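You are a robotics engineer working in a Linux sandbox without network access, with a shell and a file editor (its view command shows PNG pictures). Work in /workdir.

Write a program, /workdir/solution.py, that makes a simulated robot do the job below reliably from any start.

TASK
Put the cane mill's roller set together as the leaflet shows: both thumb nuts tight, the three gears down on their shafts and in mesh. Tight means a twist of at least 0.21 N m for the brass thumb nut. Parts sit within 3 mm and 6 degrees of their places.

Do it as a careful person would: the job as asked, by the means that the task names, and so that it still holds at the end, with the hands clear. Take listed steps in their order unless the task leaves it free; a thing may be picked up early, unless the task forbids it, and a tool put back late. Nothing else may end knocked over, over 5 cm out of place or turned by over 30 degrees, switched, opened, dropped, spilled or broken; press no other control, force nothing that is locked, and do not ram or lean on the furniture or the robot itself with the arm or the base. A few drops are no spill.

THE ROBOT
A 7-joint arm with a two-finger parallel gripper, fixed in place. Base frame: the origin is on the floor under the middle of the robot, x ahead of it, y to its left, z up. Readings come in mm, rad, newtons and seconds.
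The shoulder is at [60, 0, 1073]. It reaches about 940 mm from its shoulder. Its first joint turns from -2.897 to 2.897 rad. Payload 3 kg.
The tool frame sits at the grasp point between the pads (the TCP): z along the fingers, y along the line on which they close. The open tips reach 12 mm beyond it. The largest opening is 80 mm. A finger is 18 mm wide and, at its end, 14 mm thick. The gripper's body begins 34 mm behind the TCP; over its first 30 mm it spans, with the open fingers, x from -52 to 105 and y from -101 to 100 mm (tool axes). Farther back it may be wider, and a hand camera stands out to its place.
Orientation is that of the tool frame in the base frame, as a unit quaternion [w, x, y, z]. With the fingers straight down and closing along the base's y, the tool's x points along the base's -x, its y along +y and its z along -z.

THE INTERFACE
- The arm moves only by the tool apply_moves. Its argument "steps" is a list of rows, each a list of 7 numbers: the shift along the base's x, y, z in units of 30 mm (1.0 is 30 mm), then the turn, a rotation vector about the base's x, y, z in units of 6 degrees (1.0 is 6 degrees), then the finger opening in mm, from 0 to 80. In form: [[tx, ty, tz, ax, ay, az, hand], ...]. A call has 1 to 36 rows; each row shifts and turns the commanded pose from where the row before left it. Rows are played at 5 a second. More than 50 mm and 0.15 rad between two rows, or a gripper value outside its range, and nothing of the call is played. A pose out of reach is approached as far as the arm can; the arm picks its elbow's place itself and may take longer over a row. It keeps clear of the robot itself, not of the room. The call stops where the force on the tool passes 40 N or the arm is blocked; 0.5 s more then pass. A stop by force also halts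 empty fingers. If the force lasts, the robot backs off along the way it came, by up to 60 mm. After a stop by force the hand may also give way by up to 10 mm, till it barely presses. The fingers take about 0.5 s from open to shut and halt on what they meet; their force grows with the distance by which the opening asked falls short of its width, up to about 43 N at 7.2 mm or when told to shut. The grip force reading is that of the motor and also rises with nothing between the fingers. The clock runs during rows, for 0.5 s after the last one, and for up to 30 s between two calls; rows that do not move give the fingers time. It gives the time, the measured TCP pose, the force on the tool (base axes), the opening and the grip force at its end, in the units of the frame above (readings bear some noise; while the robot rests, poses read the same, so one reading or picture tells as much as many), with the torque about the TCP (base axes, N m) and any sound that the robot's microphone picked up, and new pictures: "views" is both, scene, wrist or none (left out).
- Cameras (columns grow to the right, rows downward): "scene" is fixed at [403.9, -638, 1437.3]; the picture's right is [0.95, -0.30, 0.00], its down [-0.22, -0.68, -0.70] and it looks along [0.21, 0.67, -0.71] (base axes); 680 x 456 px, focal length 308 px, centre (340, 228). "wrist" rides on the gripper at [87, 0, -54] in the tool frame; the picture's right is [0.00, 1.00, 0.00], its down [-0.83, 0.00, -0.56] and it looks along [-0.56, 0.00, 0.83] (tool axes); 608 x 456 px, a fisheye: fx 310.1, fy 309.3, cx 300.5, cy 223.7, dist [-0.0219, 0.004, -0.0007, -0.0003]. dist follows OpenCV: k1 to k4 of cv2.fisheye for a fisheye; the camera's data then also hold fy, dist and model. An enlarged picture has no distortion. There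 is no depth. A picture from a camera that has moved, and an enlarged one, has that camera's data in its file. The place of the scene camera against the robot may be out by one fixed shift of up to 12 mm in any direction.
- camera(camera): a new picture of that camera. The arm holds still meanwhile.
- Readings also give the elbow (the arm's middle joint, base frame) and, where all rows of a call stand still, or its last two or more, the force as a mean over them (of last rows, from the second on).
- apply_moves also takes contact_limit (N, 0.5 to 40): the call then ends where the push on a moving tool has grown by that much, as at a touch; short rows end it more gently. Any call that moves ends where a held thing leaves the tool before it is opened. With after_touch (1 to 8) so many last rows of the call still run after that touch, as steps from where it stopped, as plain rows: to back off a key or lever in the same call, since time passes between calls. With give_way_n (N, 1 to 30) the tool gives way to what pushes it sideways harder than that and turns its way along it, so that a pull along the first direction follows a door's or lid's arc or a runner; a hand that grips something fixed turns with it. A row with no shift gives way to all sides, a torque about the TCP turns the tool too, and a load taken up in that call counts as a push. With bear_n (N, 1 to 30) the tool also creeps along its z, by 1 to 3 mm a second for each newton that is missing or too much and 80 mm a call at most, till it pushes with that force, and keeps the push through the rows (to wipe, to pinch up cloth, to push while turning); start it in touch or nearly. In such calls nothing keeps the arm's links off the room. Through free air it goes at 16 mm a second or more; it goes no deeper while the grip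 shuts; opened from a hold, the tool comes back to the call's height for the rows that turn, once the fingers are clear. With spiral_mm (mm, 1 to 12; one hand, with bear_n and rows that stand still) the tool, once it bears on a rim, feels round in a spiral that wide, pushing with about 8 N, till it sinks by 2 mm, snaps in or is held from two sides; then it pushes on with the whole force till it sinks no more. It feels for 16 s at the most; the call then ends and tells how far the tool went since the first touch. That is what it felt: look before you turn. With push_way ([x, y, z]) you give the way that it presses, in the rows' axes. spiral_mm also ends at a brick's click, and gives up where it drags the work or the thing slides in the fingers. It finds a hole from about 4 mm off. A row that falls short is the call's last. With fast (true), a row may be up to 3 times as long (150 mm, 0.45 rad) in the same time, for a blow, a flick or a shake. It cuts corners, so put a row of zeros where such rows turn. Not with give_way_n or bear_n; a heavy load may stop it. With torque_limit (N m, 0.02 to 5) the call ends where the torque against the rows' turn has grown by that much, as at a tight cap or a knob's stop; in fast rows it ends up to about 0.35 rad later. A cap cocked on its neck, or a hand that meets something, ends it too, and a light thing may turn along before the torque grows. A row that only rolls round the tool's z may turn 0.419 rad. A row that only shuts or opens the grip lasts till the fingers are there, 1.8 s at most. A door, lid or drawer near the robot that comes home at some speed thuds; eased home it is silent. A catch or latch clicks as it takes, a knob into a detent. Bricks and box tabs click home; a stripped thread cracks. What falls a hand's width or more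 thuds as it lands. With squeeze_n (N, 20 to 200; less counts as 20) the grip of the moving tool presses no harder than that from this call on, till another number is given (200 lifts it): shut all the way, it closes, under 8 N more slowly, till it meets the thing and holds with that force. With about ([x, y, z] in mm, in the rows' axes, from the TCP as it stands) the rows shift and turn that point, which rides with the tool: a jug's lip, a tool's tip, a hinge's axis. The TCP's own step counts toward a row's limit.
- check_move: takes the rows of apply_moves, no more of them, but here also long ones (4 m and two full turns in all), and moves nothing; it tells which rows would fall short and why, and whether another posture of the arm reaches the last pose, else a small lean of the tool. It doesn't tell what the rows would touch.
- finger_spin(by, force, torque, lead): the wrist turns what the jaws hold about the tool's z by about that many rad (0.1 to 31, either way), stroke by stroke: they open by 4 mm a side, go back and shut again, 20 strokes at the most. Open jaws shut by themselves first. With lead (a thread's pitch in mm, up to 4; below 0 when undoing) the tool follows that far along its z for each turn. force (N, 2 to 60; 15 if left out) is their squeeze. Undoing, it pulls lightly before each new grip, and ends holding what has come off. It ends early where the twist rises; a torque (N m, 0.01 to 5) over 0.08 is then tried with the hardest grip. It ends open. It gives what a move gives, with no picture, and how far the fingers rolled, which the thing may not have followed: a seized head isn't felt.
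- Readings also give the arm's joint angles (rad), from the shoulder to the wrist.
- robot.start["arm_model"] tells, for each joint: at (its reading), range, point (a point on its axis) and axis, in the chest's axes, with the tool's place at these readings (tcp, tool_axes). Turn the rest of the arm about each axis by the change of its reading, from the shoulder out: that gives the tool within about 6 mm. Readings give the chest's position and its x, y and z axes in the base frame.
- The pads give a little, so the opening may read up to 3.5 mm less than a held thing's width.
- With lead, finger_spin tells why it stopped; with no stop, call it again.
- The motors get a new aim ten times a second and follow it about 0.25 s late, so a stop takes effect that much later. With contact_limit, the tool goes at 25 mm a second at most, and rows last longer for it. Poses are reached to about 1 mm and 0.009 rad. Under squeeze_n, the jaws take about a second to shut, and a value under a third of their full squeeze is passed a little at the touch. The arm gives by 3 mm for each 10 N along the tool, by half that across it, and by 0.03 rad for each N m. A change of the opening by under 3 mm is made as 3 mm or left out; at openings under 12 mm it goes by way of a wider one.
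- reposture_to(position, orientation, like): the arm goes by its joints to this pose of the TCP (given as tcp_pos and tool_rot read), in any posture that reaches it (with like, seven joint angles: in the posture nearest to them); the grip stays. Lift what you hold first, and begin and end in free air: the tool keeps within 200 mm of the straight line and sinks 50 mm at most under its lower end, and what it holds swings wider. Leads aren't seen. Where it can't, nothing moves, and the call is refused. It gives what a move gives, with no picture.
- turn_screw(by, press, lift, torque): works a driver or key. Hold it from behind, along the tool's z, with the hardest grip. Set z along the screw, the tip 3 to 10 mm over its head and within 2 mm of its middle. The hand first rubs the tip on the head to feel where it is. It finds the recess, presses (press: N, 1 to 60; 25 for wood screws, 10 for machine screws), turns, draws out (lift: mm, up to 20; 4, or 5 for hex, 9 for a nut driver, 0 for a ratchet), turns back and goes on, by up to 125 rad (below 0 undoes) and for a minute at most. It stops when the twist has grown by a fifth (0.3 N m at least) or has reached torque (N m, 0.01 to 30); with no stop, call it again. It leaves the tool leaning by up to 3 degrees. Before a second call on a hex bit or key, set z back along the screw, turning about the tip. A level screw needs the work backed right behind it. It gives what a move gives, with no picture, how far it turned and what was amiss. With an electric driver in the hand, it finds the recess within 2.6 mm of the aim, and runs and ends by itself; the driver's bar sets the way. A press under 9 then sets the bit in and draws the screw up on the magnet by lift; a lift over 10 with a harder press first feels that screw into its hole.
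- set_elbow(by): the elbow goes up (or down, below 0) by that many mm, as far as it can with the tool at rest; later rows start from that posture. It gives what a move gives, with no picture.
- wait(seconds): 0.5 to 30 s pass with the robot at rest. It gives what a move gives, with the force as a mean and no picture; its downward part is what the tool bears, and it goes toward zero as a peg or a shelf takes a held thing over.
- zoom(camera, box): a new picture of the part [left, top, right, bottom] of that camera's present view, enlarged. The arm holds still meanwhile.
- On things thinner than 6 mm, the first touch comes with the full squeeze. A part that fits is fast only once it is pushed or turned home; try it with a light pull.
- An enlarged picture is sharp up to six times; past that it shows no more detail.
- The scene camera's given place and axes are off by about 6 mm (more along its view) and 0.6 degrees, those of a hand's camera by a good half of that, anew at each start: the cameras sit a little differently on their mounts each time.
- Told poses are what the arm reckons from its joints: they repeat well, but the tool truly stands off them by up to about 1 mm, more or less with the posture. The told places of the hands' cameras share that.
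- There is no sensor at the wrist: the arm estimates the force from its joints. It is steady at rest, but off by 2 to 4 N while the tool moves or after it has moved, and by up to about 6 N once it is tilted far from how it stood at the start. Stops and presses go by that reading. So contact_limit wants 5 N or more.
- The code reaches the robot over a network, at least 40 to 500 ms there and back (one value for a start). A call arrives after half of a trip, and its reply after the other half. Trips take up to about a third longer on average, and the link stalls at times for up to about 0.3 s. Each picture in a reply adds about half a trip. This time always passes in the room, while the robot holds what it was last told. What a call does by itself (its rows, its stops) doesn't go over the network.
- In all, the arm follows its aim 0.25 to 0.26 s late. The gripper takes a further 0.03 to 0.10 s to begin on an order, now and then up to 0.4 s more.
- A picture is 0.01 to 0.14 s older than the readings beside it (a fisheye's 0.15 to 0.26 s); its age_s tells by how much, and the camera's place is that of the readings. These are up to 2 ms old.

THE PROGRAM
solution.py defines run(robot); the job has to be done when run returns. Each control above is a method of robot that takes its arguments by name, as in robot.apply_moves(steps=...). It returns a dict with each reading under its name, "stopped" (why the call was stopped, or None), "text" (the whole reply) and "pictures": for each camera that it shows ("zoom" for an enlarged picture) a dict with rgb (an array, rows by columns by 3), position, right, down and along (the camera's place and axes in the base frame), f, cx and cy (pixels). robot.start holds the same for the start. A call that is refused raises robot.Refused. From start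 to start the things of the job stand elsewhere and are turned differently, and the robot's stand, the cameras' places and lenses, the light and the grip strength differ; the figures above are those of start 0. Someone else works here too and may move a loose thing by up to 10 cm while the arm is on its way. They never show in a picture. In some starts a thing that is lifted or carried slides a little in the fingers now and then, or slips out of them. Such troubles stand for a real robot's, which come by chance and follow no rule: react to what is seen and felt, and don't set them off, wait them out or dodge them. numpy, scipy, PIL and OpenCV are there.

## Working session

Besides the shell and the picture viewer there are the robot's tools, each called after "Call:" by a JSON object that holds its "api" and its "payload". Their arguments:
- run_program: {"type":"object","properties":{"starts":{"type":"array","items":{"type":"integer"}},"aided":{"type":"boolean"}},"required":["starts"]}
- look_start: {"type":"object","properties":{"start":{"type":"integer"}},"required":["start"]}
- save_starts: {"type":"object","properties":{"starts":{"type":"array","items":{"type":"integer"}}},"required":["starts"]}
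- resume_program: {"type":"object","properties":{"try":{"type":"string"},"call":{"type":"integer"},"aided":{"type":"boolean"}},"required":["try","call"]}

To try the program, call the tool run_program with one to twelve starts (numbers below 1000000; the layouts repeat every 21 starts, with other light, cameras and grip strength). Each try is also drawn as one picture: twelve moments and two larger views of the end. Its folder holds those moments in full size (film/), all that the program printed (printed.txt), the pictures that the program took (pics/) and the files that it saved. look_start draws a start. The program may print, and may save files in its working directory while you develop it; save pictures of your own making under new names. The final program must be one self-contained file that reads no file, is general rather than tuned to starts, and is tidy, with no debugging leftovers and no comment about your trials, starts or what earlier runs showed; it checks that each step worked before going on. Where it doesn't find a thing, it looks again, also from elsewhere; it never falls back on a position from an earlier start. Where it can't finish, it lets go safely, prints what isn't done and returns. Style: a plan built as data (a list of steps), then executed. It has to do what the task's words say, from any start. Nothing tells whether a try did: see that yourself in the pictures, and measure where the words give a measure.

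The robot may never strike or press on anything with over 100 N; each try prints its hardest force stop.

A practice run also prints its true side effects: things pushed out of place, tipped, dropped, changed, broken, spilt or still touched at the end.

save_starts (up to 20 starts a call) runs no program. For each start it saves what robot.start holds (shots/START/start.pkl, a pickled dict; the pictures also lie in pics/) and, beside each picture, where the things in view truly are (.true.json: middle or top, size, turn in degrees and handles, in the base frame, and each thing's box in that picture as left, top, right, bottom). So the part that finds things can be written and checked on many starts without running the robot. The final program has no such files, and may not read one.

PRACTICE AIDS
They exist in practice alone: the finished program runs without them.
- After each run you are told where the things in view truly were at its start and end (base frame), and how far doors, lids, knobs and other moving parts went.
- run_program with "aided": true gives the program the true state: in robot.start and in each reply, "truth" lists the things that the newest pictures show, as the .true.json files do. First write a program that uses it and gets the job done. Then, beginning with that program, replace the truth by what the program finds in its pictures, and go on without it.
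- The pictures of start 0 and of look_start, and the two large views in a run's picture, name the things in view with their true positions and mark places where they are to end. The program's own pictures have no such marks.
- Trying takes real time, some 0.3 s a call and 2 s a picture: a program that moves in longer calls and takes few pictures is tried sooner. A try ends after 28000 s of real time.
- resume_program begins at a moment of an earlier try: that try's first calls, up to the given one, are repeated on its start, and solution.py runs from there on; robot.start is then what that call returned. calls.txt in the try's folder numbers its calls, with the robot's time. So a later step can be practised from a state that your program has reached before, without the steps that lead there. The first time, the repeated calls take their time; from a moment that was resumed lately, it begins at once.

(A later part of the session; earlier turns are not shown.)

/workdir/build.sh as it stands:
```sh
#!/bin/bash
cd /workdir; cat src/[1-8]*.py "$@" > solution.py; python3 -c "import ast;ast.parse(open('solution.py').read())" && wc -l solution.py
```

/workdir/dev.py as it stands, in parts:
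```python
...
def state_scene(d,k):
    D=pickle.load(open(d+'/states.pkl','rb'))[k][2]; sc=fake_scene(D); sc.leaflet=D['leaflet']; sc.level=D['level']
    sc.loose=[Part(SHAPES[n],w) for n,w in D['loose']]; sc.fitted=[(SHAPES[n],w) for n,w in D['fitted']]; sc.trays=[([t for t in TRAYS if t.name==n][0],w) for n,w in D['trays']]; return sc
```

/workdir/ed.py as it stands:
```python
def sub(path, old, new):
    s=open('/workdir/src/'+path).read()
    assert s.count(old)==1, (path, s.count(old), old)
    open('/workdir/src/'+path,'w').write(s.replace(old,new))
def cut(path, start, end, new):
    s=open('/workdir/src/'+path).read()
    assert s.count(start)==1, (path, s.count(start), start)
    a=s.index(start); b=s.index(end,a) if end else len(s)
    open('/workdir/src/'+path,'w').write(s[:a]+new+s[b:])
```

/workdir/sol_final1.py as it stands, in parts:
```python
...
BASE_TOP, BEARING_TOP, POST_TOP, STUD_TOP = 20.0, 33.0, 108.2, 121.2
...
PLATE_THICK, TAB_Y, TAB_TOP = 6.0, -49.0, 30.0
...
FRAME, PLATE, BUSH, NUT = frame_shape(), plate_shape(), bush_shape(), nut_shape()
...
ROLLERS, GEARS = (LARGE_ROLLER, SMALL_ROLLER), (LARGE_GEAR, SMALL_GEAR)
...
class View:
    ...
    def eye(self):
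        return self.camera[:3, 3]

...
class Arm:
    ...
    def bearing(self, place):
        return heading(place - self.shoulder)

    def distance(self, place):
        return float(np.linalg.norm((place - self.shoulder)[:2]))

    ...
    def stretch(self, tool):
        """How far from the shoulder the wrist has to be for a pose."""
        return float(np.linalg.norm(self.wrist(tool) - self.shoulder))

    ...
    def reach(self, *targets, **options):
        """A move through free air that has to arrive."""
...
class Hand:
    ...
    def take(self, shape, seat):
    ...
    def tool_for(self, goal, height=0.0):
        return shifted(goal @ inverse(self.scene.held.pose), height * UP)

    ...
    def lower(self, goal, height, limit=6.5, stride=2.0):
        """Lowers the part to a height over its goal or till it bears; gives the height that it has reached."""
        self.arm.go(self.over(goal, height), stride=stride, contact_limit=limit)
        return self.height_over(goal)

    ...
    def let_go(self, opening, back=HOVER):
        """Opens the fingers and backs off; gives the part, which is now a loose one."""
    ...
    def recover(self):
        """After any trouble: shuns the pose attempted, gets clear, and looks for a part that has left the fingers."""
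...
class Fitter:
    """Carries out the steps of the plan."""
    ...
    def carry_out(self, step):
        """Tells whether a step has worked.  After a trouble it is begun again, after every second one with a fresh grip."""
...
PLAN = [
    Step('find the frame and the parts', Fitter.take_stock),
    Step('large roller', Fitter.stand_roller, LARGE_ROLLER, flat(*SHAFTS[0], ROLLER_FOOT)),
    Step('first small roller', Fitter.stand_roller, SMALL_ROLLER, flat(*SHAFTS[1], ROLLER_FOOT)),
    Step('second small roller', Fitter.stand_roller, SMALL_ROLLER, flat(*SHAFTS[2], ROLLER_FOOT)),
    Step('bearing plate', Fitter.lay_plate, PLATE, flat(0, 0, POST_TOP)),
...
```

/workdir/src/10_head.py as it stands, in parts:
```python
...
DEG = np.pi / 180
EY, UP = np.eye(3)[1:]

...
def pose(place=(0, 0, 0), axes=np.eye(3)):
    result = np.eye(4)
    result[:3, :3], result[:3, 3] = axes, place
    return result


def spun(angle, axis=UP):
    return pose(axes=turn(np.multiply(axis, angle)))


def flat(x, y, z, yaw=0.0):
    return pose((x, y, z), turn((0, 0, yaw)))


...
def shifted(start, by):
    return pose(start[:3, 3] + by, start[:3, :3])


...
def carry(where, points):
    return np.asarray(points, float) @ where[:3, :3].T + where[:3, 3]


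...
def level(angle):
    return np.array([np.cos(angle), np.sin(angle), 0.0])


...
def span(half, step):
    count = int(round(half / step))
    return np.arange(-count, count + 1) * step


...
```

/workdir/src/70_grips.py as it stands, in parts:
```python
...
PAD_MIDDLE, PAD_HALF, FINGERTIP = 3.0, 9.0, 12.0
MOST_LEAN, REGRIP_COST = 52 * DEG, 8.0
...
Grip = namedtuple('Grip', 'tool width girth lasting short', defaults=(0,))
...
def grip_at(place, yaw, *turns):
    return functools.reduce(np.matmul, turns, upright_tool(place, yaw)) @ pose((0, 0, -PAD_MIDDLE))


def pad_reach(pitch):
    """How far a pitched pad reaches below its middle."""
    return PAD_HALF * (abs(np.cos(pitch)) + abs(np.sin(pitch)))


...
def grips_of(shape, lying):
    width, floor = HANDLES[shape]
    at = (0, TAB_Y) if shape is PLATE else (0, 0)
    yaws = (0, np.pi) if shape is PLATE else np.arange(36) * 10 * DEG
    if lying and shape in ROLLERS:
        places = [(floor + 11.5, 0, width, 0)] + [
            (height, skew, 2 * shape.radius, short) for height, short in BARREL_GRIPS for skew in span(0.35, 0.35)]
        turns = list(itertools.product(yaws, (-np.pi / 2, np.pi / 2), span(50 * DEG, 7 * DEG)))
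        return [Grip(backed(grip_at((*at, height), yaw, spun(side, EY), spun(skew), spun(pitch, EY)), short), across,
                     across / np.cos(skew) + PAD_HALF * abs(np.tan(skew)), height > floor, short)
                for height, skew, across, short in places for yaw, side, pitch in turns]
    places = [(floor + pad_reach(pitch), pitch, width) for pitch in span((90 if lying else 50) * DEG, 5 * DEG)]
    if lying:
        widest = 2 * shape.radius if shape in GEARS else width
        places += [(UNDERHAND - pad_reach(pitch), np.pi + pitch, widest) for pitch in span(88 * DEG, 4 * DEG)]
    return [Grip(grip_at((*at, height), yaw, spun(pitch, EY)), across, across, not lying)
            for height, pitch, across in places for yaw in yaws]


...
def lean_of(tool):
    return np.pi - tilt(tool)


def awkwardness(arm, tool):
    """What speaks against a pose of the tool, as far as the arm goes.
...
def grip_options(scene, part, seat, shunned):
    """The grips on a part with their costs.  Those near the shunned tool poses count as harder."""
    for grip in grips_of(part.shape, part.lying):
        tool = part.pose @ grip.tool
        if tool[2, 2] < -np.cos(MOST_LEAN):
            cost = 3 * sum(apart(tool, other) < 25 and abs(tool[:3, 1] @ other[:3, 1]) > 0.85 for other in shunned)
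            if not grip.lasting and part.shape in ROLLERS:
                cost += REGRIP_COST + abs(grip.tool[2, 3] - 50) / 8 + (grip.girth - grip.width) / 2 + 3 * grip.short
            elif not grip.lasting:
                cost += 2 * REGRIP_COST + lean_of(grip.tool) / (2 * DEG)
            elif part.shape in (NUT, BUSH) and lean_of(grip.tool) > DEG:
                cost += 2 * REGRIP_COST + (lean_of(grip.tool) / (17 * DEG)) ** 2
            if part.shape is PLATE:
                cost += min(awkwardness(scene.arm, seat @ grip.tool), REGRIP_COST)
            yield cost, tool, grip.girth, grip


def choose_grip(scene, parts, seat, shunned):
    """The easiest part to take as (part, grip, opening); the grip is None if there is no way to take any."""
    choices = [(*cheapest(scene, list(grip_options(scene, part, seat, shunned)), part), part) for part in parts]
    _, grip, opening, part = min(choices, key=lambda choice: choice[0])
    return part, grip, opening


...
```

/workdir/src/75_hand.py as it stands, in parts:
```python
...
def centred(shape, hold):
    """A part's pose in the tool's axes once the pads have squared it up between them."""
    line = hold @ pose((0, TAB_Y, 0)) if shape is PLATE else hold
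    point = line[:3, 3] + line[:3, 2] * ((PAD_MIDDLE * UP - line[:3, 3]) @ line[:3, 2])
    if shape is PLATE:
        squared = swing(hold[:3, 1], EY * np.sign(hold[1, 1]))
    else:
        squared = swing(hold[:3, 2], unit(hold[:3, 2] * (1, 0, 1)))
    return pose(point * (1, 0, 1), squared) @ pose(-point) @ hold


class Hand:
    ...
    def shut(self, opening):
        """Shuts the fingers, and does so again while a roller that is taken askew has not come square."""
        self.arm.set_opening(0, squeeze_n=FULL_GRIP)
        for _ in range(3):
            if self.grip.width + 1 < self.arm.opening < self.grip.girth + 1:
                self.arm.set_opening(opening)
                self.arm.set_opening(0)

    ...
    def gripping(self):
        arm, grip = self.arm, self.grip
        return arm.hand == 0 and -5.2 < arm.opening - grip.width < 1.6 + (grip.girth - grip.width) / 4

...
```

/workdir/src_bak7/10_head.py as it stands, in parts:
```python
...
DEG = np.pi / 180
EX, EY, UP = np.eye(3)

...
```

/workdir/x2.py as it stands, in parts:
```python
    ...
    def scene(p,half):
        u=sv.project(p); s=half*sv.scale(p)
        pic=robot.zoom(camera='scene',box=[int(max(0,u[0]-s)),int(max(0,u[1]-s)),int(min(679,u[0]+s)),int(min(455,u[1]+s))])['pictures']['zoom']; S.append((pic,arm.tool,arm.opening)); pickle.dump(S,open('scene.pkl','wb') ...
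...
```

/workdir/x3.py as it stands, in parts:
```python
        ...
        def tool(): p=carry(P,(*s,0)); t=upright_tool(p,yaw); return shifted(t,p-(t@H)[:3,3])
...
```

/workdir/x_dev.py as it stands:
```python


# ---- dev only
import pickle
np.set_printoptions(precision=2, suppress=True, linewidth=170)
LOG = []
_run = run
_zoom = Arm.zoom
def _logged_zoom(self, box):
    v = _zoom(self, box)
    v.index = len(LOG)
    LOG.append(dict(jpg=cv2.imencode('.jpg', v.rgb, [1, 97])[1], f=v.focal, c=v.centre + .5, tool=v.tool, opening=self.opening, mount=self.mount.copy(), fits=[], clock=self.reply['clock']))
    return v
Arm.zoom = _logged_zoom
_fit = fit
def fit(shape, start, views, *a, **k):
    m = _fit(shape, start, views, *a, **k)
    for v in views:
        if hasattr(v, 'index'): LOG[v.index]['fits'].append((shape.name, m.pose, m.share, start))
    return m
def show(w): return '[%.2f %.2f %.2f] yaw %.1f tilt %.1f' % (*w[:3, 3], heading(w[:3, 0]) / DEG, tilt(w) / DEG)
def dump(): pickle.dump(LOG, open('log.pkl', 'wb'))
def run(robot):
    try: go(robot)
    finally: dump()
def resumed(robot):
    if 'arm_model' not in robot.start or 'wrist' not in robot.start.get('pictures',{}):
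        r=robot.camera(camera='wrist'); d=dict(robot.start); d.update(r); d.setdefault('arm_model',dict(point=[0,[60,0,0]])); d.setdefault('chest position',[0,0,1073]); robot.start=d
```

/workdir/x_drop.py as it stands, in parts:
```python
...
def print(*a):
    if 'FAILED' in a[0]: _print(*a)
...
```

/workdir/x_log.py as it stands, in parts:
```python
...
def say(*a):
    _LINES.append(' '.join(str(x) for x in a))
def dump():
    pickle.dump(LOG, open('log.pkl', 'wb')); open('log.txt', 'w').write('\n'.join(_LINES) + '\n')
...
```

Call:
{"api": "run_program", "payload": {"starts": [700,701,702,703,704,705,706,707,708,709]}}

```text
start 700: the program ran to its end; ended at 792 s after 506 calls; force stops 0; side effects: none; picture: runs/051_start700/film.png
truly, at the start (base frame, mm): cane mill frame middle [477.0, -478.0, 800.0], turned -171.0 degrees; large mill roller middle [388.0, -329.0, 799.0], turned -117.0 degrees; brass bush middle [240.0, -551.0, 751.0], turned -38.0 degrees; large gear middle [131.0, -573.0, 755.0], turned -128.0 degrees; small mill roller middle [759.0, -106.0, 799.0], turned 63.0 degrees; brass bush middle [187.0, -617.0, 751.0], turned -38.0 degrees; small gear middle [185.0, -504.0, 755.0], turned -111.0 degrees; small mill roller middle [607.0, -125.0, 803.0], turned -172.0 degrees; brass bush middle [134.0, -684.0, 751.0], turned -38.0 degrees; small gear middle [76.0, -642.0, 755.0], turned -94.0 degrees; bearing plate middle [298.0, -672.0, 771.0], turned 76.0 degrees; brass thumb nut middle [817.0, -169.0, 749.0], turned -103.0 degrees; brass thumb nut middle [703.0, -54.0, 749.0], turned 3.0 degrees; gear tray middle [211.0, -636.0, 748.0], turned -128.0 degrees
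truly, at the end (base frame, mm): cane mill frame middle [476.0, -478.0, 800.0], turned -171.0 degrees; large mill roller middle [479.0, -497.0, 822.0], turned -83.0 degrees; brass bush middle [438.0, -467.0, 856.0], turned 21.0 degrees; large gear middle [480.0, -497.0, 875.0], turned -81.0 degrees; small mill roller middle [510.0, -456.0, 822.0], turned 12.0 degrees; small gear middle [509.0, -456.0, 875.0], turned -170.0 degrees; small mill roller middle [438.0, -467.0, 822.0], turned 101.0 degrees; brass bush middle [509.0, -456.0, 856.0], turned 29.0 degrees; small gear middle [438.0, -467.0, 875.0], turned -81.0 degrees; bearing plate middle [476.0, -475.0, 863.0], turned -171.0 degrees; brass thumb nut middle [565.0, -463.0, 863.0], turned -11.0 degrees; brass thumb nut middle [387.0, -491.0, 863.0], turned 70.0 degrees; roller tray middle [644.0, -237.0, 748.0], turned -138.0 degrees
The roller set is assembled.

start 701: the program ran to its end; ended at 828 s after 539 calls; force stops 0; side effects: none; picture: runs/051_start701/film.png
truly, at the start (base frame, mm): cane mill frame middle [394.0, 475.0, 800.0], turned -159.0 degrees; large mill roller middle [177.0, 598.0, 803.0], turned -63.0 degrees; brass bush middle [548.0, 305.0, 751.0], turned 51.0 degrees; large gear middle [568.0, 195.0, 755.0], turned -39.0 degrees; small mill roller middle [274.0, 652.0, 803.0], turned -44.0 degrees; brass bush middle [586.0, 266.0, 751.0], turned -50.0 degrees; small gear middle [500.0, 251.0, 755.0], turned -22.0 degrees; small mill roller middle [185.0, 864.0, 803.0], turned -102.0 degrees; brass bush middle [707.0, 191.0, 751.0], turned 19.0 degrees; small gear middle [634.0, 126.0, 755.0], turned 129.0 degrees; bearing plate middle [637.0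, 354.0, 771.0], turned 104.0 degrees; brass thumb nut middle [130.0, 757.0, 753.0], turned 179.0 degrees; brass thumb nut middle [55.0, 737.0, 753.0], turned -69.0 degrees; gear tray middle [632.0, 274.0, 748.0], turned -39.0 degrees; roller tray middle [191.0, 704.0, 748.0], turned -48.0 degrees
truly, at the end (base frame, mm): cane mill frame middle [393.0, 474.0, 800.0], turned -159.0 degrees; large mill roller middle [400.0, 457.0, 822.0], turned -70.0 degrees; large gear middle [400.0, 457.0, 875.0], turned 25.0 degrees; small gear middle [353.0, 477.0, 875.0], turned 22.0 degrees; small mill roller middle [421.0, 503.0, 822.0], turned -70.0 degrees; brass bush middle [420.0, 503.0, 856.0], turned 66.0 degrees; small gear middle [421.0, 503.0, 875.0], turned 108.0 degrees; bearing plate middle [392.0, 478.0, 863.0], turned -159.0 degrees; brass thumb nut middle [309.0, 443.0, 863.0], turned -76.0 degrees; brass thumb nut middle [477.0, 508.0, 863.0], turned 0.0 degrees
The roller set is assembled.

start 702: the program ran to its end; ended at 1058 s after 588 calls; force stops 0; side effects: none; picture: runs/051_start702/film.png
truly, at the start (base frame, mm): cane mill frame middle [380.0, 515.0, 800.0], turned 57.0 degrees; large mill roller middle [154.0, 635.0, 803.0], turned 48.0 degrees; brass bush middle [467.0, 369.0, 751.0], turned 41.0 degrees; large gear middle [468.0, 257.0, 755.0], turned -49.0 degrees; small mill roller middle [327.0, 749.0, 766.0], turned -115.0 degrees; brass bush middle [523.0, 304.0, 751.0], turned 41.0 degrees; small gear middle [411.0, 324.0, 755.0], turned -32.0 degrees; small mill roller middle [203.0, 845.0, 803.0], turned 42.0 degrees; brass bush middle [592.0, 222.0, 751.0], turned -64.0 degrees; small gear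 middle [523.0, 165.0, 755.0], turned 162.0 degrees; bearing plate middle [637.0, 381.0, 770.0], turned 66.0 degrees; brass thumb nut middle [14.0, 812.0, 753.0], turned -178.0 degrees; brass thumb nut middle [216.0, 712.0, 753.0], turned 37.0 degrees
truly, at the end (base frame, mm): cane mill frame middle [380.0, 514.0, 800.0], turned 57.0 degrees; large mill roller middle [365.0, 525.0, 822.0], turned 55.0 degrees; large gear middle [364.0, 525.0, 875.0], turned -33.0 degrees; small mill roller middle [375.0, 474.0, 822.0], turned 148.0 degrees; brass bush middle [374.0, 474.0, 856.0], turned 43.0 degrees; small gear middle [414.0, 535.0, 875.0], turned -123.0 degrees; small mill roller middle [414.0, 536.0, 822.0], turned -32.0 degrees; brass bush middle [414.0, 536.0, 856.0], turned 22.0 degrees; small gear middle [374.0, 474.0, 875.0], turned 147.0 degrees; bearing plate middle [382.0, 513.0, 863.0], turned 57.0 degrees; brass thumb nut middle [332.0, 438.0, 863.0], turned -83.0 degrees; brass thumb nut middle [430.0, 589.0, 863.0], turned 103.0 degrees; gear tray middle [546.0, 324.0, 748.0], turned -49.0 degrees
The roller set is assembled.

start 703: the program ran to its end; ended at 792 s after 512 calls; force stops 0; side effects: none; picture: runs/051_start703/film.png
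truly, at the start (base frame, mm): cane mill frame middle [356.0, 522.0, 800.0], turned 180.0 degrees; large mill roller middle [114.0, 535.0, 803.0], turned 43.0 degrees; brass bush middle [478.0, 310.0, 751.0], turned 40.0 degrees; large gear middle [479.0, 198.0, 755.0], turned -50.0 degrees; small mill roller middle [155.0, 729.0, 803.0], turned -122.0 degrees; brass bush middle [533.0, 245.0, 751.0], turned 40.0 degrees; small gear middle [421.0, 265.0, 755.0], turned -33.0 degrees; small mill roller middle [86.0, 792.0, 803.0], turned 85.0 degrees; brass bush middle [602.0, 155.0, 751.0], turned 53.0 degrees; small gear middle [536.0, 131.0, 755.0], turned -16.0 degrees; bearing plate middle [670.0, 221.0, 770.0], turned 94.0 degrees; brass thumb nut middle [-71.0, 725.0, 749.0], turned 161.0 degrees; brass thumb nut middle [193.0, 623.0, 753.0], turned 156.0 degrees; roller tray middle [117.0, 682.0, 748.0], turned -45.0 degrees
truly, at the end (base frame, mm): cane mill frame middle [355.0, 522.0, 800.0], turned 180.0 degrees; large mill roller middle [355.0, 504.0, 822.0], turned 1.0 degrees; large gear middle [356.0, 504.0, 875.0], turned 0.0 degrees; small mill roller middle [391.0, 539.0, 822.0], turned -179.0 degrees; small gear middle [319.0, 539.0, 875.0], turned -1.0 degrees; brass bush middle [392.0, 539.0, 856.0], turned 175.0 degrees; small gear middle [391.0, 539.0, 875.0], turned -1.0 degrees; bearing plate middle [356.0, 526.0, 863.0], turned 180.0 degrees; brass thumb nut middle [265.0, 524.0, 863.0], turned -140.0 degrees; brass thumb nut middle [445.0, 522.0, 863.0], turned -179.0 degrees; gear tray middle [556.0, 265.0, 748.0], turned -50.0 degrees
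The roller set is assembled.

start 704: the program ran to its end; ended at 830 s after 511 calls; force stops 0; side effects: none; picture: runs/051_start704/film.png
truly, at the start (base frame, mm): cane mill frame middle [615.0, -52.0, 800.0], turned -179.0 degrees; large mill roller middle [497.0, 60.0, 799.0], turned -180.0 degrees; brass bush middle [630.0, -233.0, 751.0], turned -4.0 degrees; large gear middle [552.0, -313.0, 755.0], turned -94.0 degrees; small mill roller middle [489.0, 398.0, 803.0], turned -52.0 degrees; brass bush middle [624.0, -318.0, 751.0], turned -4.0 degrees; small gear middle [558.0, -225.0, 755.0], turned -77.0 degrees; small mill roller middle [665.0, 323.0, 803.0], turned -132.0 degrees; brass bush middle [601.0, -395.0, 751.0], turned -130.0 degrees; small gear middle [523.0, -423.0, 755.0], turned -122.0 degrees; bearing plate middle [695.0, -412.0, 770.0], turned 85.0 degrees; brass thumb nut middle [542.0, 464.0, 749.0], turned 142.0 degrees; brass thumb nut middle [570.0, 378.0, 753.0], turned -146.0 degrees
truly, at the end (base frame, mm): cane mill frame middle [614.0, -52.0, 800.0], turned -179.0 degrees; large mill roller middle [614.0, -70.0, 822.0], turned 179.0 degrees; large gear middle [614.0, -71.0, 875.0], turned -89.0 degrees; small mill roller middle [649.0, -35.0, 822.0], turned -91.0 degrees; small gear middle [577.0, -35.0, 875.0], turned 2.0 degrees; small mill roller middle [577.0, -35.0, 822.0], turned -177.0 degrees; brass bush middle [650.0, -34.0, 856.0], turned -109.0 degrees; small gear middle [650.0, -35.0, 875.0], turned -89.0 degrees; bearing plate middle [614.0, -48.0, 863.0], turned -179.0 degrees; brass thumb nut middle [524.0, -52.0, 863.0], turned -157.0 degrees; brass thumb nut middle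 [704.0, -50.0, 863.0], turned -70.0 degrees
The roller set is assembled.

start 705: the program ran to its end; ended at 863 s after 512 calls; force stops 1, the hardest at 40 N; side effects: none; picture: runs/051_start705/film.png
truly, at the start (base frame, mm): cane mill frame middle [468.0, 458.0, 800.0], turned -112.0 degrees; large mill roller middle [391.0, 277.0, 799.0], turned 126.0 degrees; brass bush middle [593.0, 248.0, 751.0], turned -176.0 degrees; large gear middle [575.0, 150.0, 755.0], turned -45.0 degrees; small mill roller middle [203.0, 708.0, 803.0], turned 111.0 degrees; brass bush middle [644.0, 183.0, 751.0], turned -60.0 degrees; small gear middle [513.0, 213.0, 755.0], turned -28.0 degrees; small mill roller middle [295.0, 758.0, 803.0], turned -138.0 degrees; brass bush middle [745.0, 164.0, 751.0], turned 169.0 degrees; small gear middle [637.0, 88.0, 755.0], turned -11.0 degrees; bearing plate middle [702.0, 338.0, 771.0], turned -61.0 degrees; brass thumb nut middle [279.0, 613.0, 753.0], turned 35.0 degrees; gear tray middle [647.0, 223.0, 748.0], turned -45.0 degrees
truly, at the end (base frame, mm): cane mill frame middle [468.0, 458.0, 800.0], turned -113.0 degrees; large mill roller middle [485.0, 451.0, 822.0], turned 156.0 degrees; large gear middle [485.0, 451.0, 875.0], turned -23.0 degrees; small mill roller middle [466.0, 498.0, 822.0], turned 69.0 degrees; small gear middle [465.0, 498.0, 875.0], turned -23.0 degrees; small mill roller middle [437.0, 431.0, 822.0], turned 158.0 degrees; brass bush middle [466.0, 498.0, 856.0], turned -83.0 degrees; small gear middle [437.0, 432.0, 875.0], turned -23.0 degrees; bearing plate middle [465.0, 459.0, 863.0], turned -113.0 degrees; brass thumb nut middle [432.0, 375.0, 863.0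], turned 132.0 degrees; brass thumb nut middle [502.0, 541.0, 863.0], turned -121.0 degrees
The roller set is assembled.

start 706: the program ran to its end; ended at 914 s after 562 calls; force stops 0; side effects: none; picture: runs/051_start706/film.png
truly, at the start (base frame, mm): cane mill frame middle [532.0, 467.0, 800.0], turned 74.0 degrees; large mill roller middle [290.0, 468.0, 803.0], turned 161.0 degrees; brass bush middle [651.0, 265.0, 751.0], turned 37.0 degrees; large gear middle [645.0, 153.0, 755.0], turned -53.0 degrees; small mill roller middle [320.0, 591.0, 778.0], turned 137.0 degrees; brass bush middle [703.0, 197.0, 751.0], turned 37.0 degrees; small gear middle [592.0, 223.0, 755.0], turned -36.0 degrees; small mill roller middle [248.0, 783.0, 803.0], turned 19.0 degrees; brass bush middle [754.0, 129.0, 751.0], turned 37.0 degrees; small gear middle [710.0, 85.0, 755.0], turned 106.0 degrees; bearing plate middle [813.0, 197.0, 771.0], turned -57.0 degrees; brass thumb nut middle [165.0, 749.0, 749.0], turned -74.0 degrees; brass thumb nut middle [322.0, 681.0, 753.0], turned 146.0 degrees; gear tray middle [727.0, 215.0, 748.0], turned -53.0 degrees
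truly, at the end (base frame, mm): cane mill frame middle [532.0, 466.0, 800.0], turned 74.0 degrees; large mill roller middle [514.0, 472.0, 822.0], turned 162.0 degrees; large gear middle [514.0, 472.0, 875.0], turned -17.0 degrees; small mill roller middle [538.0, 427.0, 822.0], turned -108.0 degrees; small gear middle [558.0, 496.0, 875.0], turned -15.0 degrees; brass bush middle [538.0, 426.0, 856.0], turned 71.0 degrees; small gear middle [538.0, 426.0, 875.0], turned -107.0 degrees; bearing plate middle [535.0, 464.0, 863.0], turned 74.0 degrees; brass thumb nut middle [508.0, 379.0, 863.0], turned -6.0 degrees; brass thumb nut middle [559.0, 552.0, 863.0], turned -118.0 degrees
The roller set is assembled.

start 707: the program ran to its end; ended at 936 s after 580 calls; force stops 0; side effects: none; picture: runs/051_start707/film.png
truly, at the start (base frame, mm): cane mill frame middle [400.0, 554.0, 800.0], turned -152.0 degrees; large mill roller middle [237.0, 520.0, 767.0], turned 165.0 degrees; brass bush middle [642.0, 127.0, 747.0], turned 58.0 degrees; large gear middle [504.0, 221.0, 755.0], turned -45.0 degrees; small mill roller middle [77.0, 817.0, 803.0], turned 132.0 degrees; brass bush middle [555.0, 272.0, 751.0], turned 45.0 degrees; small gear middle [442.0, 284.0, 755.0], turned -28.0 degrees; small mill roller middle [209.0, 705.0, 803.0], turned -130.0 degrees; brass bush middle [589.0, 190.0, 751.0], turned -144.0 degrees; small gear middle [553.0, 140.0, 755.0], turned 33.0 degrees; bearing plate middle [696.0, 213.0, 769.0], turned 132.0 degrees; brass thumb nut middle [51.0, 767.0, 753.0], turned -138.0 degrees; brass thumb nut middle [192.0, 809.0, 753.0], turned -5.0 degrees; gear tray middle [576.0, 293.0, 748.0],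 turned -45.0 degrees
truly, at the end (base frame, mm): cane mill frame middle [400.0, 553.0, 800.0], turned -152.0 degrees; large mill roller middle [409.0, 537.0, 822.0], turned -154.0 degrees; brass bush middle [424.0, 585.0, 856.0], turned 112.0 degrees; large gear middle [409.0, 537.0, 875.0], turned 27.0 degrees; small mill roller middle [424.0, 586.0, 822.0], turned 118.0 degrees; brass bush middle [360.0, 551.0, 856.0], turned 23.0 degrees; small gear middle [424.0, 585.0, 875.0], turned 29.0 degrees; small mill roller middle [360.0, 551.0, 822.0], turned -150.0 degrees; small gear middle [360.0, 552.0, 875.0], turned 118.0 degrees; bearing plate middle [399.0, 555.0, 863.0], turned -152.0 degrees; brass thumb nut middle [320.0, 512.0, 863.0], turned -48.0 degrees; brass thumb nut middle [479.0, 596.0, 863.0], turned 100.0 degrees; gear tray middle [576.0, 293.0, 748.0], turned -45.0 degrees
first thumb nut: the wrist was stopped: stopped in row 13: the held thing left the tool; the commanded pose is now the measured one
The roller set is assembled.

start 708: the program ran to its end; ended at 972 s after 617 calls; force stops 0; side effects: none; picture: runs/051_start708/film.png
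truly, at the start (base frame, mm): cane mill frame middle [491.0, 500.0, 800.0], turned -61.0 degrees; large mill roller middle [350.0, 451.0, 767.0], turned 48.0 degrees; brass bush middle [602.0, 278.0, 751.0], turned 46.0 degrees; large gear middle [613.0, 167.0, 755.0], turned -44.0 degrees; small mill roller middle [212.0, 796.0, 765.0], turned 125.0 degrees; brass bush middle [656.0, 244.0, 751.0], turned -20.0 degrees; small gear middle [548.0, 219.0, 755.0], turned 109.0 degrees; small mill roller middle [305.0, 817.0, 765.0], turned 23.0 degrees; brass bush middle [724.0, 160.0, 751.0], turned 46.0 degrees; small gear middle [677.0, 106.0, 755.0], turned -10.0 degrees; bearing plate middle [786.0, 195.0, 770.0], turned -63.0 degrees; brass thumb nut middle [148.0, 749.0, 753.0], turned -91.0 degrees; brass thumb nut middle [275.0, 715.0, 753.0], turned -168.0 degrees
truly, at the end (base frame, mm): cane mill frame middle [490.0, 499.0, 800.0], turned -61.0 degrees; large mill roller middle [507.0, 508.0, 822.0], turned -63.0 degrees; brass bush middle [493.0, 459.0, 856.0], turned 115.0 degrees; large gear middle [507.0, 508.0, 875.0], turned 29.0 degrees; small mill roller middle [493.0, 459.0, 822.0], turned 118.0 degrees; brass bush middle [458.0, 522.0, 856.0], turned -22.0 degrees; small gear middle [458.0, 522.0, 875.0], turned 119.0 degrees; small mill roller middle [458.0, 522.0, 822.0], turned 30.0 degrees; small gear middle [493.0, 459.0, 875.0], turned -61.0 degrees; bearing plate middle [488.0, 497.0, 863.0], turned -61.0 degrees; brass thumb nut middle [446.0, 577.0, 863.0], turned 1.0 degrees; brass thumb nut middle [532.0, 419.0, 863.0], turned -74.0 degrees
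second thumb nut: the thumb nut was not where it had been
The roller set is assembled.

start 709: the program ran to its end; ended at 1220 s after 867 calls; force stops 0; side effects: none; picture: runs/051_start709/film.png
truly, at the start (base frame, mm): cane mill frame middle [617.0, -411.0, 800.0], turned -167.0 degrees; large mill roller middle [533.0, -215.0, 767.0], turned -42.0 degrees; brass bush middle [399.0, -508.0, 751.0], turned -54.0 degrees; large gear middle [288.0, -499.0, 755.0], turned -144.0 degrees; small mill roller middle [912.0, -210.0, 803.0], turned -4.0 degrees; brass bush middle [330.0, -557.0, 751.0], turned -54.0 degrees; small gear middle [360.0, -448.0, 755.0], turned -127.0 degrees; small mill roller middle [770.0, -276.0, 803.0], turned 19.0 degrees; brass bush middle [261.0, -607.0, 751.0], turned -54.0 degrees; small gear middle [209.0, -573.0, 755.0], turned 46.0 degrees; bearing plate middle [373.0, -683.0, 771.0], turned 13.0 degrees; brass thumb nut middle [805.0, -140.0, 753.0], turned -169.0 degrees; brass thumb nut middle [874.0, -56.0, 753.0], turned 60.0 degrees; gear tray middle [347.0, -582.0, 748.0], turned -144.0 degrees
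truly, at the end (base frame, mm): cane mill frame middle [617.0, -411.0, 800.0], turned -167.0 degrees; large mill roller middle [621.0, -430.0, 822.0], turned -27.0 degrees; brass bush middle [399.0, -508.0, 751.0], turned -54.0 degrees; large gear middle [288.0, -499.0, 755.0], turned -144.0 degrees; small mill roller middle [648.0, -387.0, 822.0], turned -70.0 degrees; brass bush middle [330.0, -557.0, 751.0], turned -54.0 degrees; small gear middle [360.0, -448.0, 755.0], turned -127.0 degrees; small mill roller middle [578.0, -403.0, 822.0], turned 4.0 degrees; brass bush middle [261.0, -607.0, 751.0], turned -54.0 degrees; small gear middle [209.0, -573.0, 755.0], turned 46.0 degrees; bearing plate middle [381.0, -692.0, 771.0], turned 17.0 degrees; brass thumb nut middle [805.0, -140.0, 753.0], turned -169.0 degrees; brass thumb nut middle [874.0, -56.0, 753.0], turned 60.0 degrees
bearing plate: the arm was stopped: stopped in row 4: the held thing left the tool; the commanded pose is now the measured one
bearing plate: there is no way to take the bearing plate
bearing plate: there is no way to take the bearing plate
bearing plate: there is no way to take the bearing plate
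bearing plate: the arm fell short of a pose
bearing plate: no bearing plate was found
bearing plate: no bearing plate was found
bearing plate: no bearing plate was found
Not done: bearing plate, first thumb nut, second thumb nut, bush of the large roller, bush of the first small roller, bush of the second small roller, large gear, first small gear, second small gear
```

```bash
cd /workdir; cmp solution.py sol_final1.py && echo same; ls runs/051_start709 runs/051_start709/film; ls runs/051_start709/pics | wc -l; ls runs/051_start709/pics | head -5; cat runs/051_start709/printed.txt | head -3
```

```text
same
runs/051_start709:
calls.txt
film
film.png
pics
printed.txt
solution.py

runs/051_start709/film:
00_0s.png
01_37s.png
02_67s.png
03_146s.png
04_212s.png
05_300s.png
06_385s.png
07_536s.png
08_744s.png
09_981s.png
10_1089s.png
11_1220s.png
544
000_scene.json
000_scene.png
000_wrist.json
000_wrist.png
005_zoom.json
bearing plate: the arm was stopped: stopped in row 4: the held thing left the tool; the commanded pose is now the measured one
bearing plate: there is no way to take the bearing plate
bearing plate: there is no way to take the bearing plate
```

View /workdir/runs/051_start709/film.png

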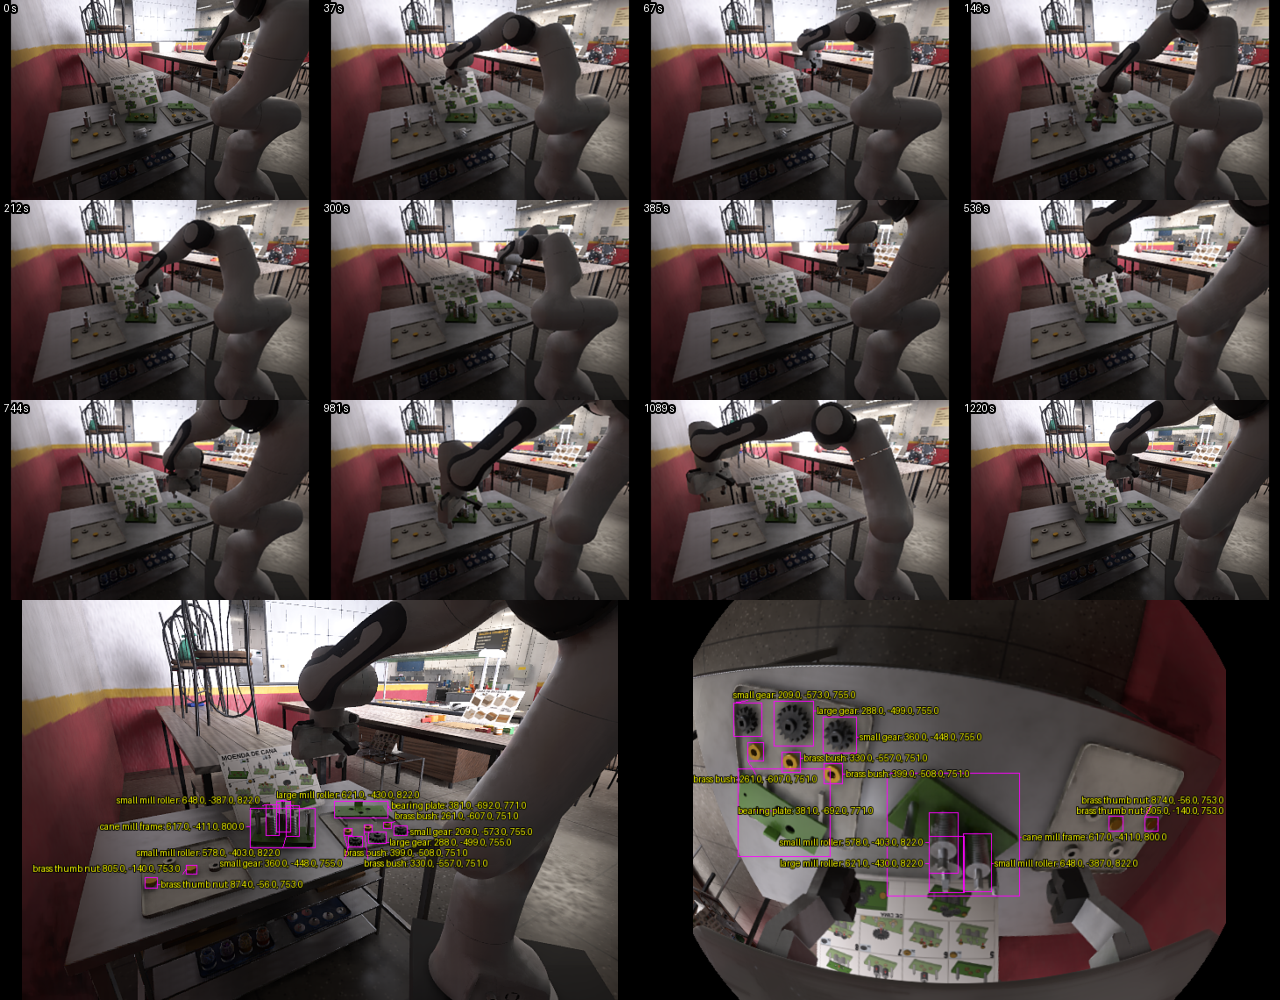

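```bash
cd /workdir; export OMP_NUM_THREADS=1 OPENBLAS_NUM_THREADS=1; cp -r src src_final1; python3 - <<'E'
from ed import sub
sub('10_head.py', "EY, UP = np.eye(3)[1:]", "EX, EY, UP = np.eye(3)")
sub('70_grips.py', """    at = (0, TAB_Y) if shape is PLATE else (0, 0)
    yaws = (0, np.pi) if shape is PLATE else np.arange(36) * 10 * DEG
""", """    if shape is PLATE:
        # A hand that stands askew to the tab reaches farther; the plate comes square as it is lifted.
        turns = itertools.product((0, np.pi), span(50 * DEG, 5 * DEG), span(16 * DEG, 4 * DEG))
        return [Grip(grip_at((0, TAB_Y, floor + pad_reach(pitch) + 26 * abs(skew)), yaw, spun(pitch, EY), spun(skew, EX)),
                     width, width + 2 * PAD_HALF * abs(np.tan(skew)), True) for yaw, pitch, skew in turns]
    yaws = np.arange(36) * 10 * DEG
""")
sub('70_grips.py', "grip_at((*at, height), yaw, spun(side, EY)", "grip_at(height * UP, yaw, spun(side, EY)")
sub('70_grips.py', "grip_at((*at, height), yaw, spun(pitch, EY))", "grip_at(height * UP, yaw, spun(pitch, EY))")
sub('70_grips.py', "cost += min(awkwardness(scene.arm, seat @ grip.tool), REGRIP_COST)", "cost += min(awkwardness(scene.arm, seat @ grip.tool), REGRIP_COST) + 3 * (grip.girth - grip.width)")
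sub('75_hand.py', "(grip.girth - grip.width) / 4", "(grip.girth - grip.width) / 2")
sub('75_hand.py', "while a roller that is taken askew", "while a part that is taken askew")
E
cat > c62.py <<'E'
from dev import *
for d in sorted(glob.glob('runs/04[789]_start*')):
    sc=state_scene(d,0); p=[p for p in sc.loose if p.shape is PLATE]
    if not p: continue
    p=p[0]; sc.loose=[q for q in sc.loose if q.shape not in ROLLERS]; out=[]; base=p.pose
    for more in (0,12,30,50):
        p.pose=shifted(base,more*level(sc.arm.bearing(base[:3,3])))
        _,g,op=choose_grip(sc,[p],sc.frame@flat(0,0,POST_TOP),[])
        out.append('none' if g is None else 'sk%2.0f lean%2.0f st%3.0f'%(np.arctan((g.girth-10)/18)/DEG,lean_of(p.pose@g.tool)/DEG,sc.arm.stretch(p.pose@g.tool)))
    print(d[5:],int(d.split('start')[1])%21,'tab %.0f'%sc.arm.distance(carry(base,(0,TAB_Y,0))),' | '.join(out))
E
time python3 c62.py
```

```text
047_start400 1 tab 772 sk 0 lean 2 st694 | sk 0 lean 2 st706 | sk 4 lean 3 st710 | sk 4 lean21 st713
047_start401 2 tab 727 sk 0 lean 2 st648 | sk 0 lean 2 st660 | sk 0 lean 2 st677 | sk 0 lean 2 st697
047_start402 3 tab 681 sk 0 lean 1 st599 | sk 0 lean 1 st611 | sk 0 lean 1 st628 | sk 0 lean 1 st648
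047_start403 4 tab 714 sk 0 lean 1 st632 | sk 0 lean 1 st644 | sk 0 lean 1 st662 | sk 0 lean 1 st681
047_start404 5 tab 693 sk 0 lean 0 st612 | sk 0 lean 0 st624 | sk 0 lean 0 st642 | sk 0 lean 0 st662
047_start405 6 tab 581 sk 0 lean 0 st502 | sk 0 lean 0 st514 | sk 0 lean 0 st531 | sk 0 lean 0 st551
047_start406 7 tab 740 sk 0 lean 0 st659 | sk 0 lean 0 st670 | sk 0 lean 0 st688 | sk 0 lean 0 st708
047_start407 8 tab 722 sk 0 lean 0 st641 | sk 0 lean 0 st653 | sk 0 lean 0 st671 | sk 0 lean 0 st690
047_start408 9 tab 719 sk 0 lean 1 st638 | sk 0 lean 1 st650 | sk 0 lean 1 st668 | sk 0 lean 1 st687
047_start409 10 tab 693 sk 0 lean 2 st615 | sk 0 lean 2 st627 | sk 0 lean 2 st645 | sk 0 lean 2 st664
048_start410 11 tab 799 sk 0 lean 4 st713 | sk 4 lean 5 st713 | sk 8 lean11 st713 | sk 4 lean44 st716
048_start411 12 tab 678 sk 0 lean 1 st599 | sk 0 lean 1 st611 | sk 0 lean 1 st629 | sk 0 lean 1 st648
048_start412 13 tab 733 sk 0 lean 0 st651 | sk 0 lean 0 st663 | sk 0 lean 0 st681 | sk 0 lean 0 st701
048_start413 14 tab 714 sk 0 lean 7 st645 | sk 0 lean 7 st657 | sk 0 lean 7 st675 | sk 0 lean 7 st695
048_start414 15 tab 706 sk 0 lean 2 st628 | sk 0 lean 2 st640 | sk 0 lean 2 st658 | sk 0 lean 2 st678
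048_start415 16 tab 797 sk 0 lean 5 st713 | sk 4 lean 6 st712 | sk 8 lean12 st715 | sk16 lean18 st711
048_start416 17 tab 838 sk 0 lean17 st710 | sk 0 lean22 st710 | sk 0 lean32 st709 | sk 0 lean47 st712
048_start417 18 tab 723 sk 0 lean 1 st643 | sk 0 lean 1 st655 | sk 0 lean 1 st673 | sk 0 lean 1 st693
048_start418 19 tab 732 sk 0 lean 1 st655 | sk 0 lean 1 st667 | sk 0 lean 1 st685 | sk 0 lean 1 st704
048_start420 0 tab 764 sk 0 lean 0 st683 | sk 0 lean 0 st695 | sk 0 lean 0 st712 | sk 0 lean10 st712
049_start609 0 tab 764 sk 0 lean 0 st681 | sk 0 lean 0 st693 | sk 0 lean 0 st711 | sk 0 lean10 st711
049_start610 1 tab 771 sk 0 lean 2 st693 | sk 0 lean 2 st705 | sk 4 lean 3 st710 | sk 4 lean21 st713
049_start612 3 tab 681 sk 0 lean 0 st600 | sk 0 lean 0 st611 | sk 0 lean 0 st629 | sk 0 lean 0 st649
049_start613 4 tab 713 sk 0 lean 1 st633 | sk 0 lean 1 st645 | sk 0 lean 1 st663 | sk 0 lean 1 st682
049_start618 9 tab 719 sk 0 lean 1 st638 | sk 0 lean 1 st649 | sk 0 lean 1 st667 | sk 0 lean 1 st687
049_start622 13 tab 733 sk 0 lean 0 st653 | sk 0 lean 0 st664 | sk 0 lean 0 st682 | sk 0 lean 0 st702
049_start623 14 tab 713 sk 0 lean 7 st644 | sk 0 lean 7 st656 | sk 0 lean 7 st674 | sk 0 lean 7 st694
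049_start624 15 tab 705 sk 0 lean 2 st627 | sk 0 lean 2 st639 | sk 0 lean 2 st657 | sk 0 lean 2 st677
049_start625 16 tab 798 sk 0 lean 4 st714 | sk 4 lean 6 st712 | sk 8 lean16 st713 | sk16 lean18 st712
049_start626 17 tab 837 sk 0 lean17 st709 | sk 0 lean22 st709 | sk 0 lean32 st708 | sk 0 lean47 st711
real	0m38.501s
user	0m38.108s
sys	0m0.102s
```

```bash
cd /workdir; cat > x_skew.py <<'E'
# ---- dev harness: askew grips on the plate
_grips_of = grips_of
_WANT = [None]
def grips_of(shape, lying):
    g = _grips_of(shape, lying)
    if shape is PLATE and _WANT[0] is not None:
        g = [x for x in g if abs(np.arcsin(x.tool[2, 1] * np.sign(x.tool[1, 1])) / DEG - _WANT[0]) < 1.5]
    return g
def _run(robot):
    f = Fitter(robot); f.carry_out(PLAN[0])
    if np.hypot(f.scene.frame[0, 3] - 617, f.scene.frame[1, 3] + 411) < 10:
        for st in PLAN[1:5]: f.carry_out(st)
    else:
        for want in (8, -8, 16, -16):
            _WANT[0] = want; say('WANT', want)
            try:
                was = [p for p in f.scene.loose if p.shape is PLATE][0]
                f.hand.take(PLATE, f.scene.frame @ PLAN[4].seat)
                say('TAKEN op %.1f' % f.arm.opening, show(f.arm.tool @ f.scene.held.pose))
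                goal = was.pose
                f.arm.reach(f.hand.tool_for(goal, 14)); f.hand.lower(goal, -5); f.hand.let_go(24)
            except Trouble as e:
                say('FAIL', e); f.hand.recover()
        _WANT[0] = 12; f.carry_out(PLAN[4])
    dump(); raise SystemExit('probe only')
E
./build.sh x_dev.py x_log.py x_skew.py
```

```text
2301 solution.py
```

Call:
{"api": "run_program", "payload": {"starts": [709,702,708], "aided": true}}

```text
start 709: the program crashed; ended at 292 s after 188 calls; force stops 0; side effects: none; picture: runs/052_start709/film.png
truly, at the start (base frame, mm): cane mill frame middle [617.0, -411.0, 800.0], turned -167.0 degrees; large mill roller middle [533.0, -215.0, 767.0], turned -42.0 degrees; brass bush middle [399.0, -508.0, 751.0], turned -54.0 degrees; large gear middle [288.0, -499.0, 755.0], turned -144.0 degrees; small mill roller middle [912.0, -210.0, 803.0], turned -4.0 degrees; brass bush middle [330.0, -557.0, 751.0], turned -54.0 degrees; small gear middle [360.0, -448.0, 755.0], turned -127.0 degrees; small mill roller middle [770.0, -276.0, 803.0], turned 19.0 degrees; brass bush middle [261.0, -607.0, 751.0], turned -54.0 degrees; small gear middle [209.0, -573.0, 755.0], turned 46.0 degrees; bearing plate middle [373.0, -683.0, 771.0], turned 13.0 degrees; brass thumb nut middle [805.0, -140.0, 753.0], turned -169.0 degrees; brass thumb nut middle [874.0, -56.0, 753.0], turned 60.0 degrees; gear tray middle [347.0, -582.0, 748.0], turned -144.0 degrees
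truly, at the end (base frame, mm): cane mill frame middle [617.0, -411.0, 800.0], turned -167.0 degrees; large mill roller middle [621.0, -429.0, 822.0], turned -29.0 degrees; brass bush middle [399.0, -508.0, 751.0], turned -54.0 degrees; large gear middle [288.0, -499.0, 755.0], turned -144.0 degrees; small mill roller middle [648.0, -387.0, 822.0], turned -79.0 degrees; brass bush middle [330.0, -557.0, 751.0], turned -54.0 degrees; small gear middle [360.0, -448.0, 755.0], turned -127.0 degrees; small mill roller middle [577.0, -403.0, 822.0], turned 3.0 degrees; brass bush middle [261.0, -607.0, 751.0], turned -54.0 degrees; small gear middle [209.0, -573.0, 755.0], turned 46.0 degrees; bearing plate middle [615.0, -409.0, 863.0], turned -167.0 degrees; brass thumb nut middle [805.0, -140.0, 753.0], turned -169.0 degrees; brass thumb nut middle [874.0, -56.0, 753.0], turned 60.0 degrees; leaflet middle [756.0, -654.0, 873.0], turned -127.0 degrees; roller tray middle [803.0, -148.0, 748.0], turned -135.0 degrees; gear tray middle [347.0, -582.0, 748.0], turned -144.0 degrees
probe only

start 702: the program crashed; ended at 256 s after 150 calls; force stops 0; side effects: none; picture: runs/052_start702/film.png
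truly, at the start (base frame, mm): cane mill frame middle [380.0, 515.0, 800.0], turned 57.0 degrees; large mill roller middle [154.0, 635.0, 803.0], turned 48.0 degrees; brass bush middle [467.0, 369.0, 751.0], turned 41.0 degrees; large gear middle [468.0, 257.0, 755.0], turned -49.0 degrees; small mill roller middle [327.0, 749.0, 766.0], turned -115.0 degrees; brass bush middle [523.0, 304.0, 751.0], turned 41.0 degrees; small gear middle [411.0, 324.0, 755.0], turned -32.0 degrees; small mill roller middle [203.0, 845.0, 803.0], turned 42.0 degrees; brass bush middle [592.0, 222.0, 751.0], turned -64.0 degrees; small gear middle [523.0, 165.0, 755.0], turned 162.0 degrees; bearing plate middle [637.0, 381.0, 770.0], turned 66.0 degrees; brass thumb nut middle [14.0, 812.0, 753.0], turned -178.0 degrees; brass thumb nut middle [216.0, 712.0, 753.0], turned 37.0 degrees
truly, at the end (base frame, mm): cane mill frame middle [380.0, 515.0, 800.0], turned 57.0 degrees; large mill roller middle [154.0, 635.0, 803.0], turned 48.0 degrees; brass bush middle [468.0, 369.0, 751.0], turned 41.0 degrees; large gear middle [468.0, 257.0, 755.0], turned -49.0 degrees; small mill roller middle [327.0, 749.0, 766.0], turned -115.0 degrees; brass bush middle [523.0, 304.0, 751.0], turned 41.0 degrees; small gear middle [411.0, 324.0, 755.0], turned -32.0 degrees; small mill roller middle [203.0, 845.0, 803.0], turned 42.0 degrees; brass bush middle [592.0, 222.0, 751.0], turned -64.0 degrees; small gear middle [524.0, 165.0, 755.0], turned 162.0 degrees; bearing plate middle [384.0, 513.0, 863.0], turned 57.0 degrees; brass thumb nut middle [14.0, 812.0, 753.0], turned -178.0 degrees; brass thumb nut middle [216.0, 712.0, 753.0], turned 37.0 degrees; gear tray middle [546.0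, 324.0, 748.0], turned -49.0 degrees; leaflet middle [483.0, 816.0, 873.0], turned -40.0 degrees
probe only

start 708: the program crashed; ended at 232 s after 162 calls; force stops 0; side effects: none; picture: runs/052_start708/film.png
truly, at the start (base frame, mm): cane mill frame middle [491.0, 500.0, 800.0], turned -61.0 degrees; large mill roller middle [350.0, 451.0, 767.0], turned 48.0 degrees; brass bush middle [602.0, 278.0, 751.0], turned 46.0 degrees; large gear middle [613.0, 167.0, 755.0], turned -44.0 degrees; small mill roller middle [212.0, 796.0, 765.0], turned 125.0 degrees; brass bush middle [656.0, 244.0, 751.0], turned -20.0 degrees; small gear middle [548.0, 219.0, 755.0], turned 109.0 degrees; small mill roller middle [305.0, 817.0, 765.0], turned 23.0 degrees; brass bush middle [724.0, 160.0, 751.0], turned 46.0 degrees; small gear middle [677.0, 106.0, 755.0], turned -10.0 degrees; bearing plate middle [786.0, 195.0, 770.0], turned -63.0 degrees; brass thumb nut middle [148.0, 749.0, 753.0], turned -91.0 degrees; brass thumb nut middle [275.0, 715.0, 753.0], turned -168.0 degrees
truly, at the end (base frame, mm): cane mill frame middle [491.0, 500.0, 800.0], turned -61.0 degrees; large mill roller middle [350.0, 451.0, 767.0], turned 48.0 degrees; small mill roller middle [212.0, 796.0, 765.0], turned 125.0 degrees; small mill roller middle [305.0, 817.0, 765.0], turned 23.0 degrees; small gear middle [677.0, 106.0, 755.0], turned -10.0 degrees; bearing plate middle [489.0, 499.0, 863.0], turned -61.0 degrees; brass thumb nut middle [148.0, 749.0, 753.0], turned -91.0 degrees; brass thumb nut middle [275.0, 715.0, 753.0], turned -168.0 degrees; roller tray middle [266.0, 697.0, 748.0], turned -44.0 degrees; gear tray middle [684.0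, 240.0, 748.0], turned -44.0 degrees; leaflet middle [778.0, 657.0, 873.0], turned -32.0 degrees
probe only
```

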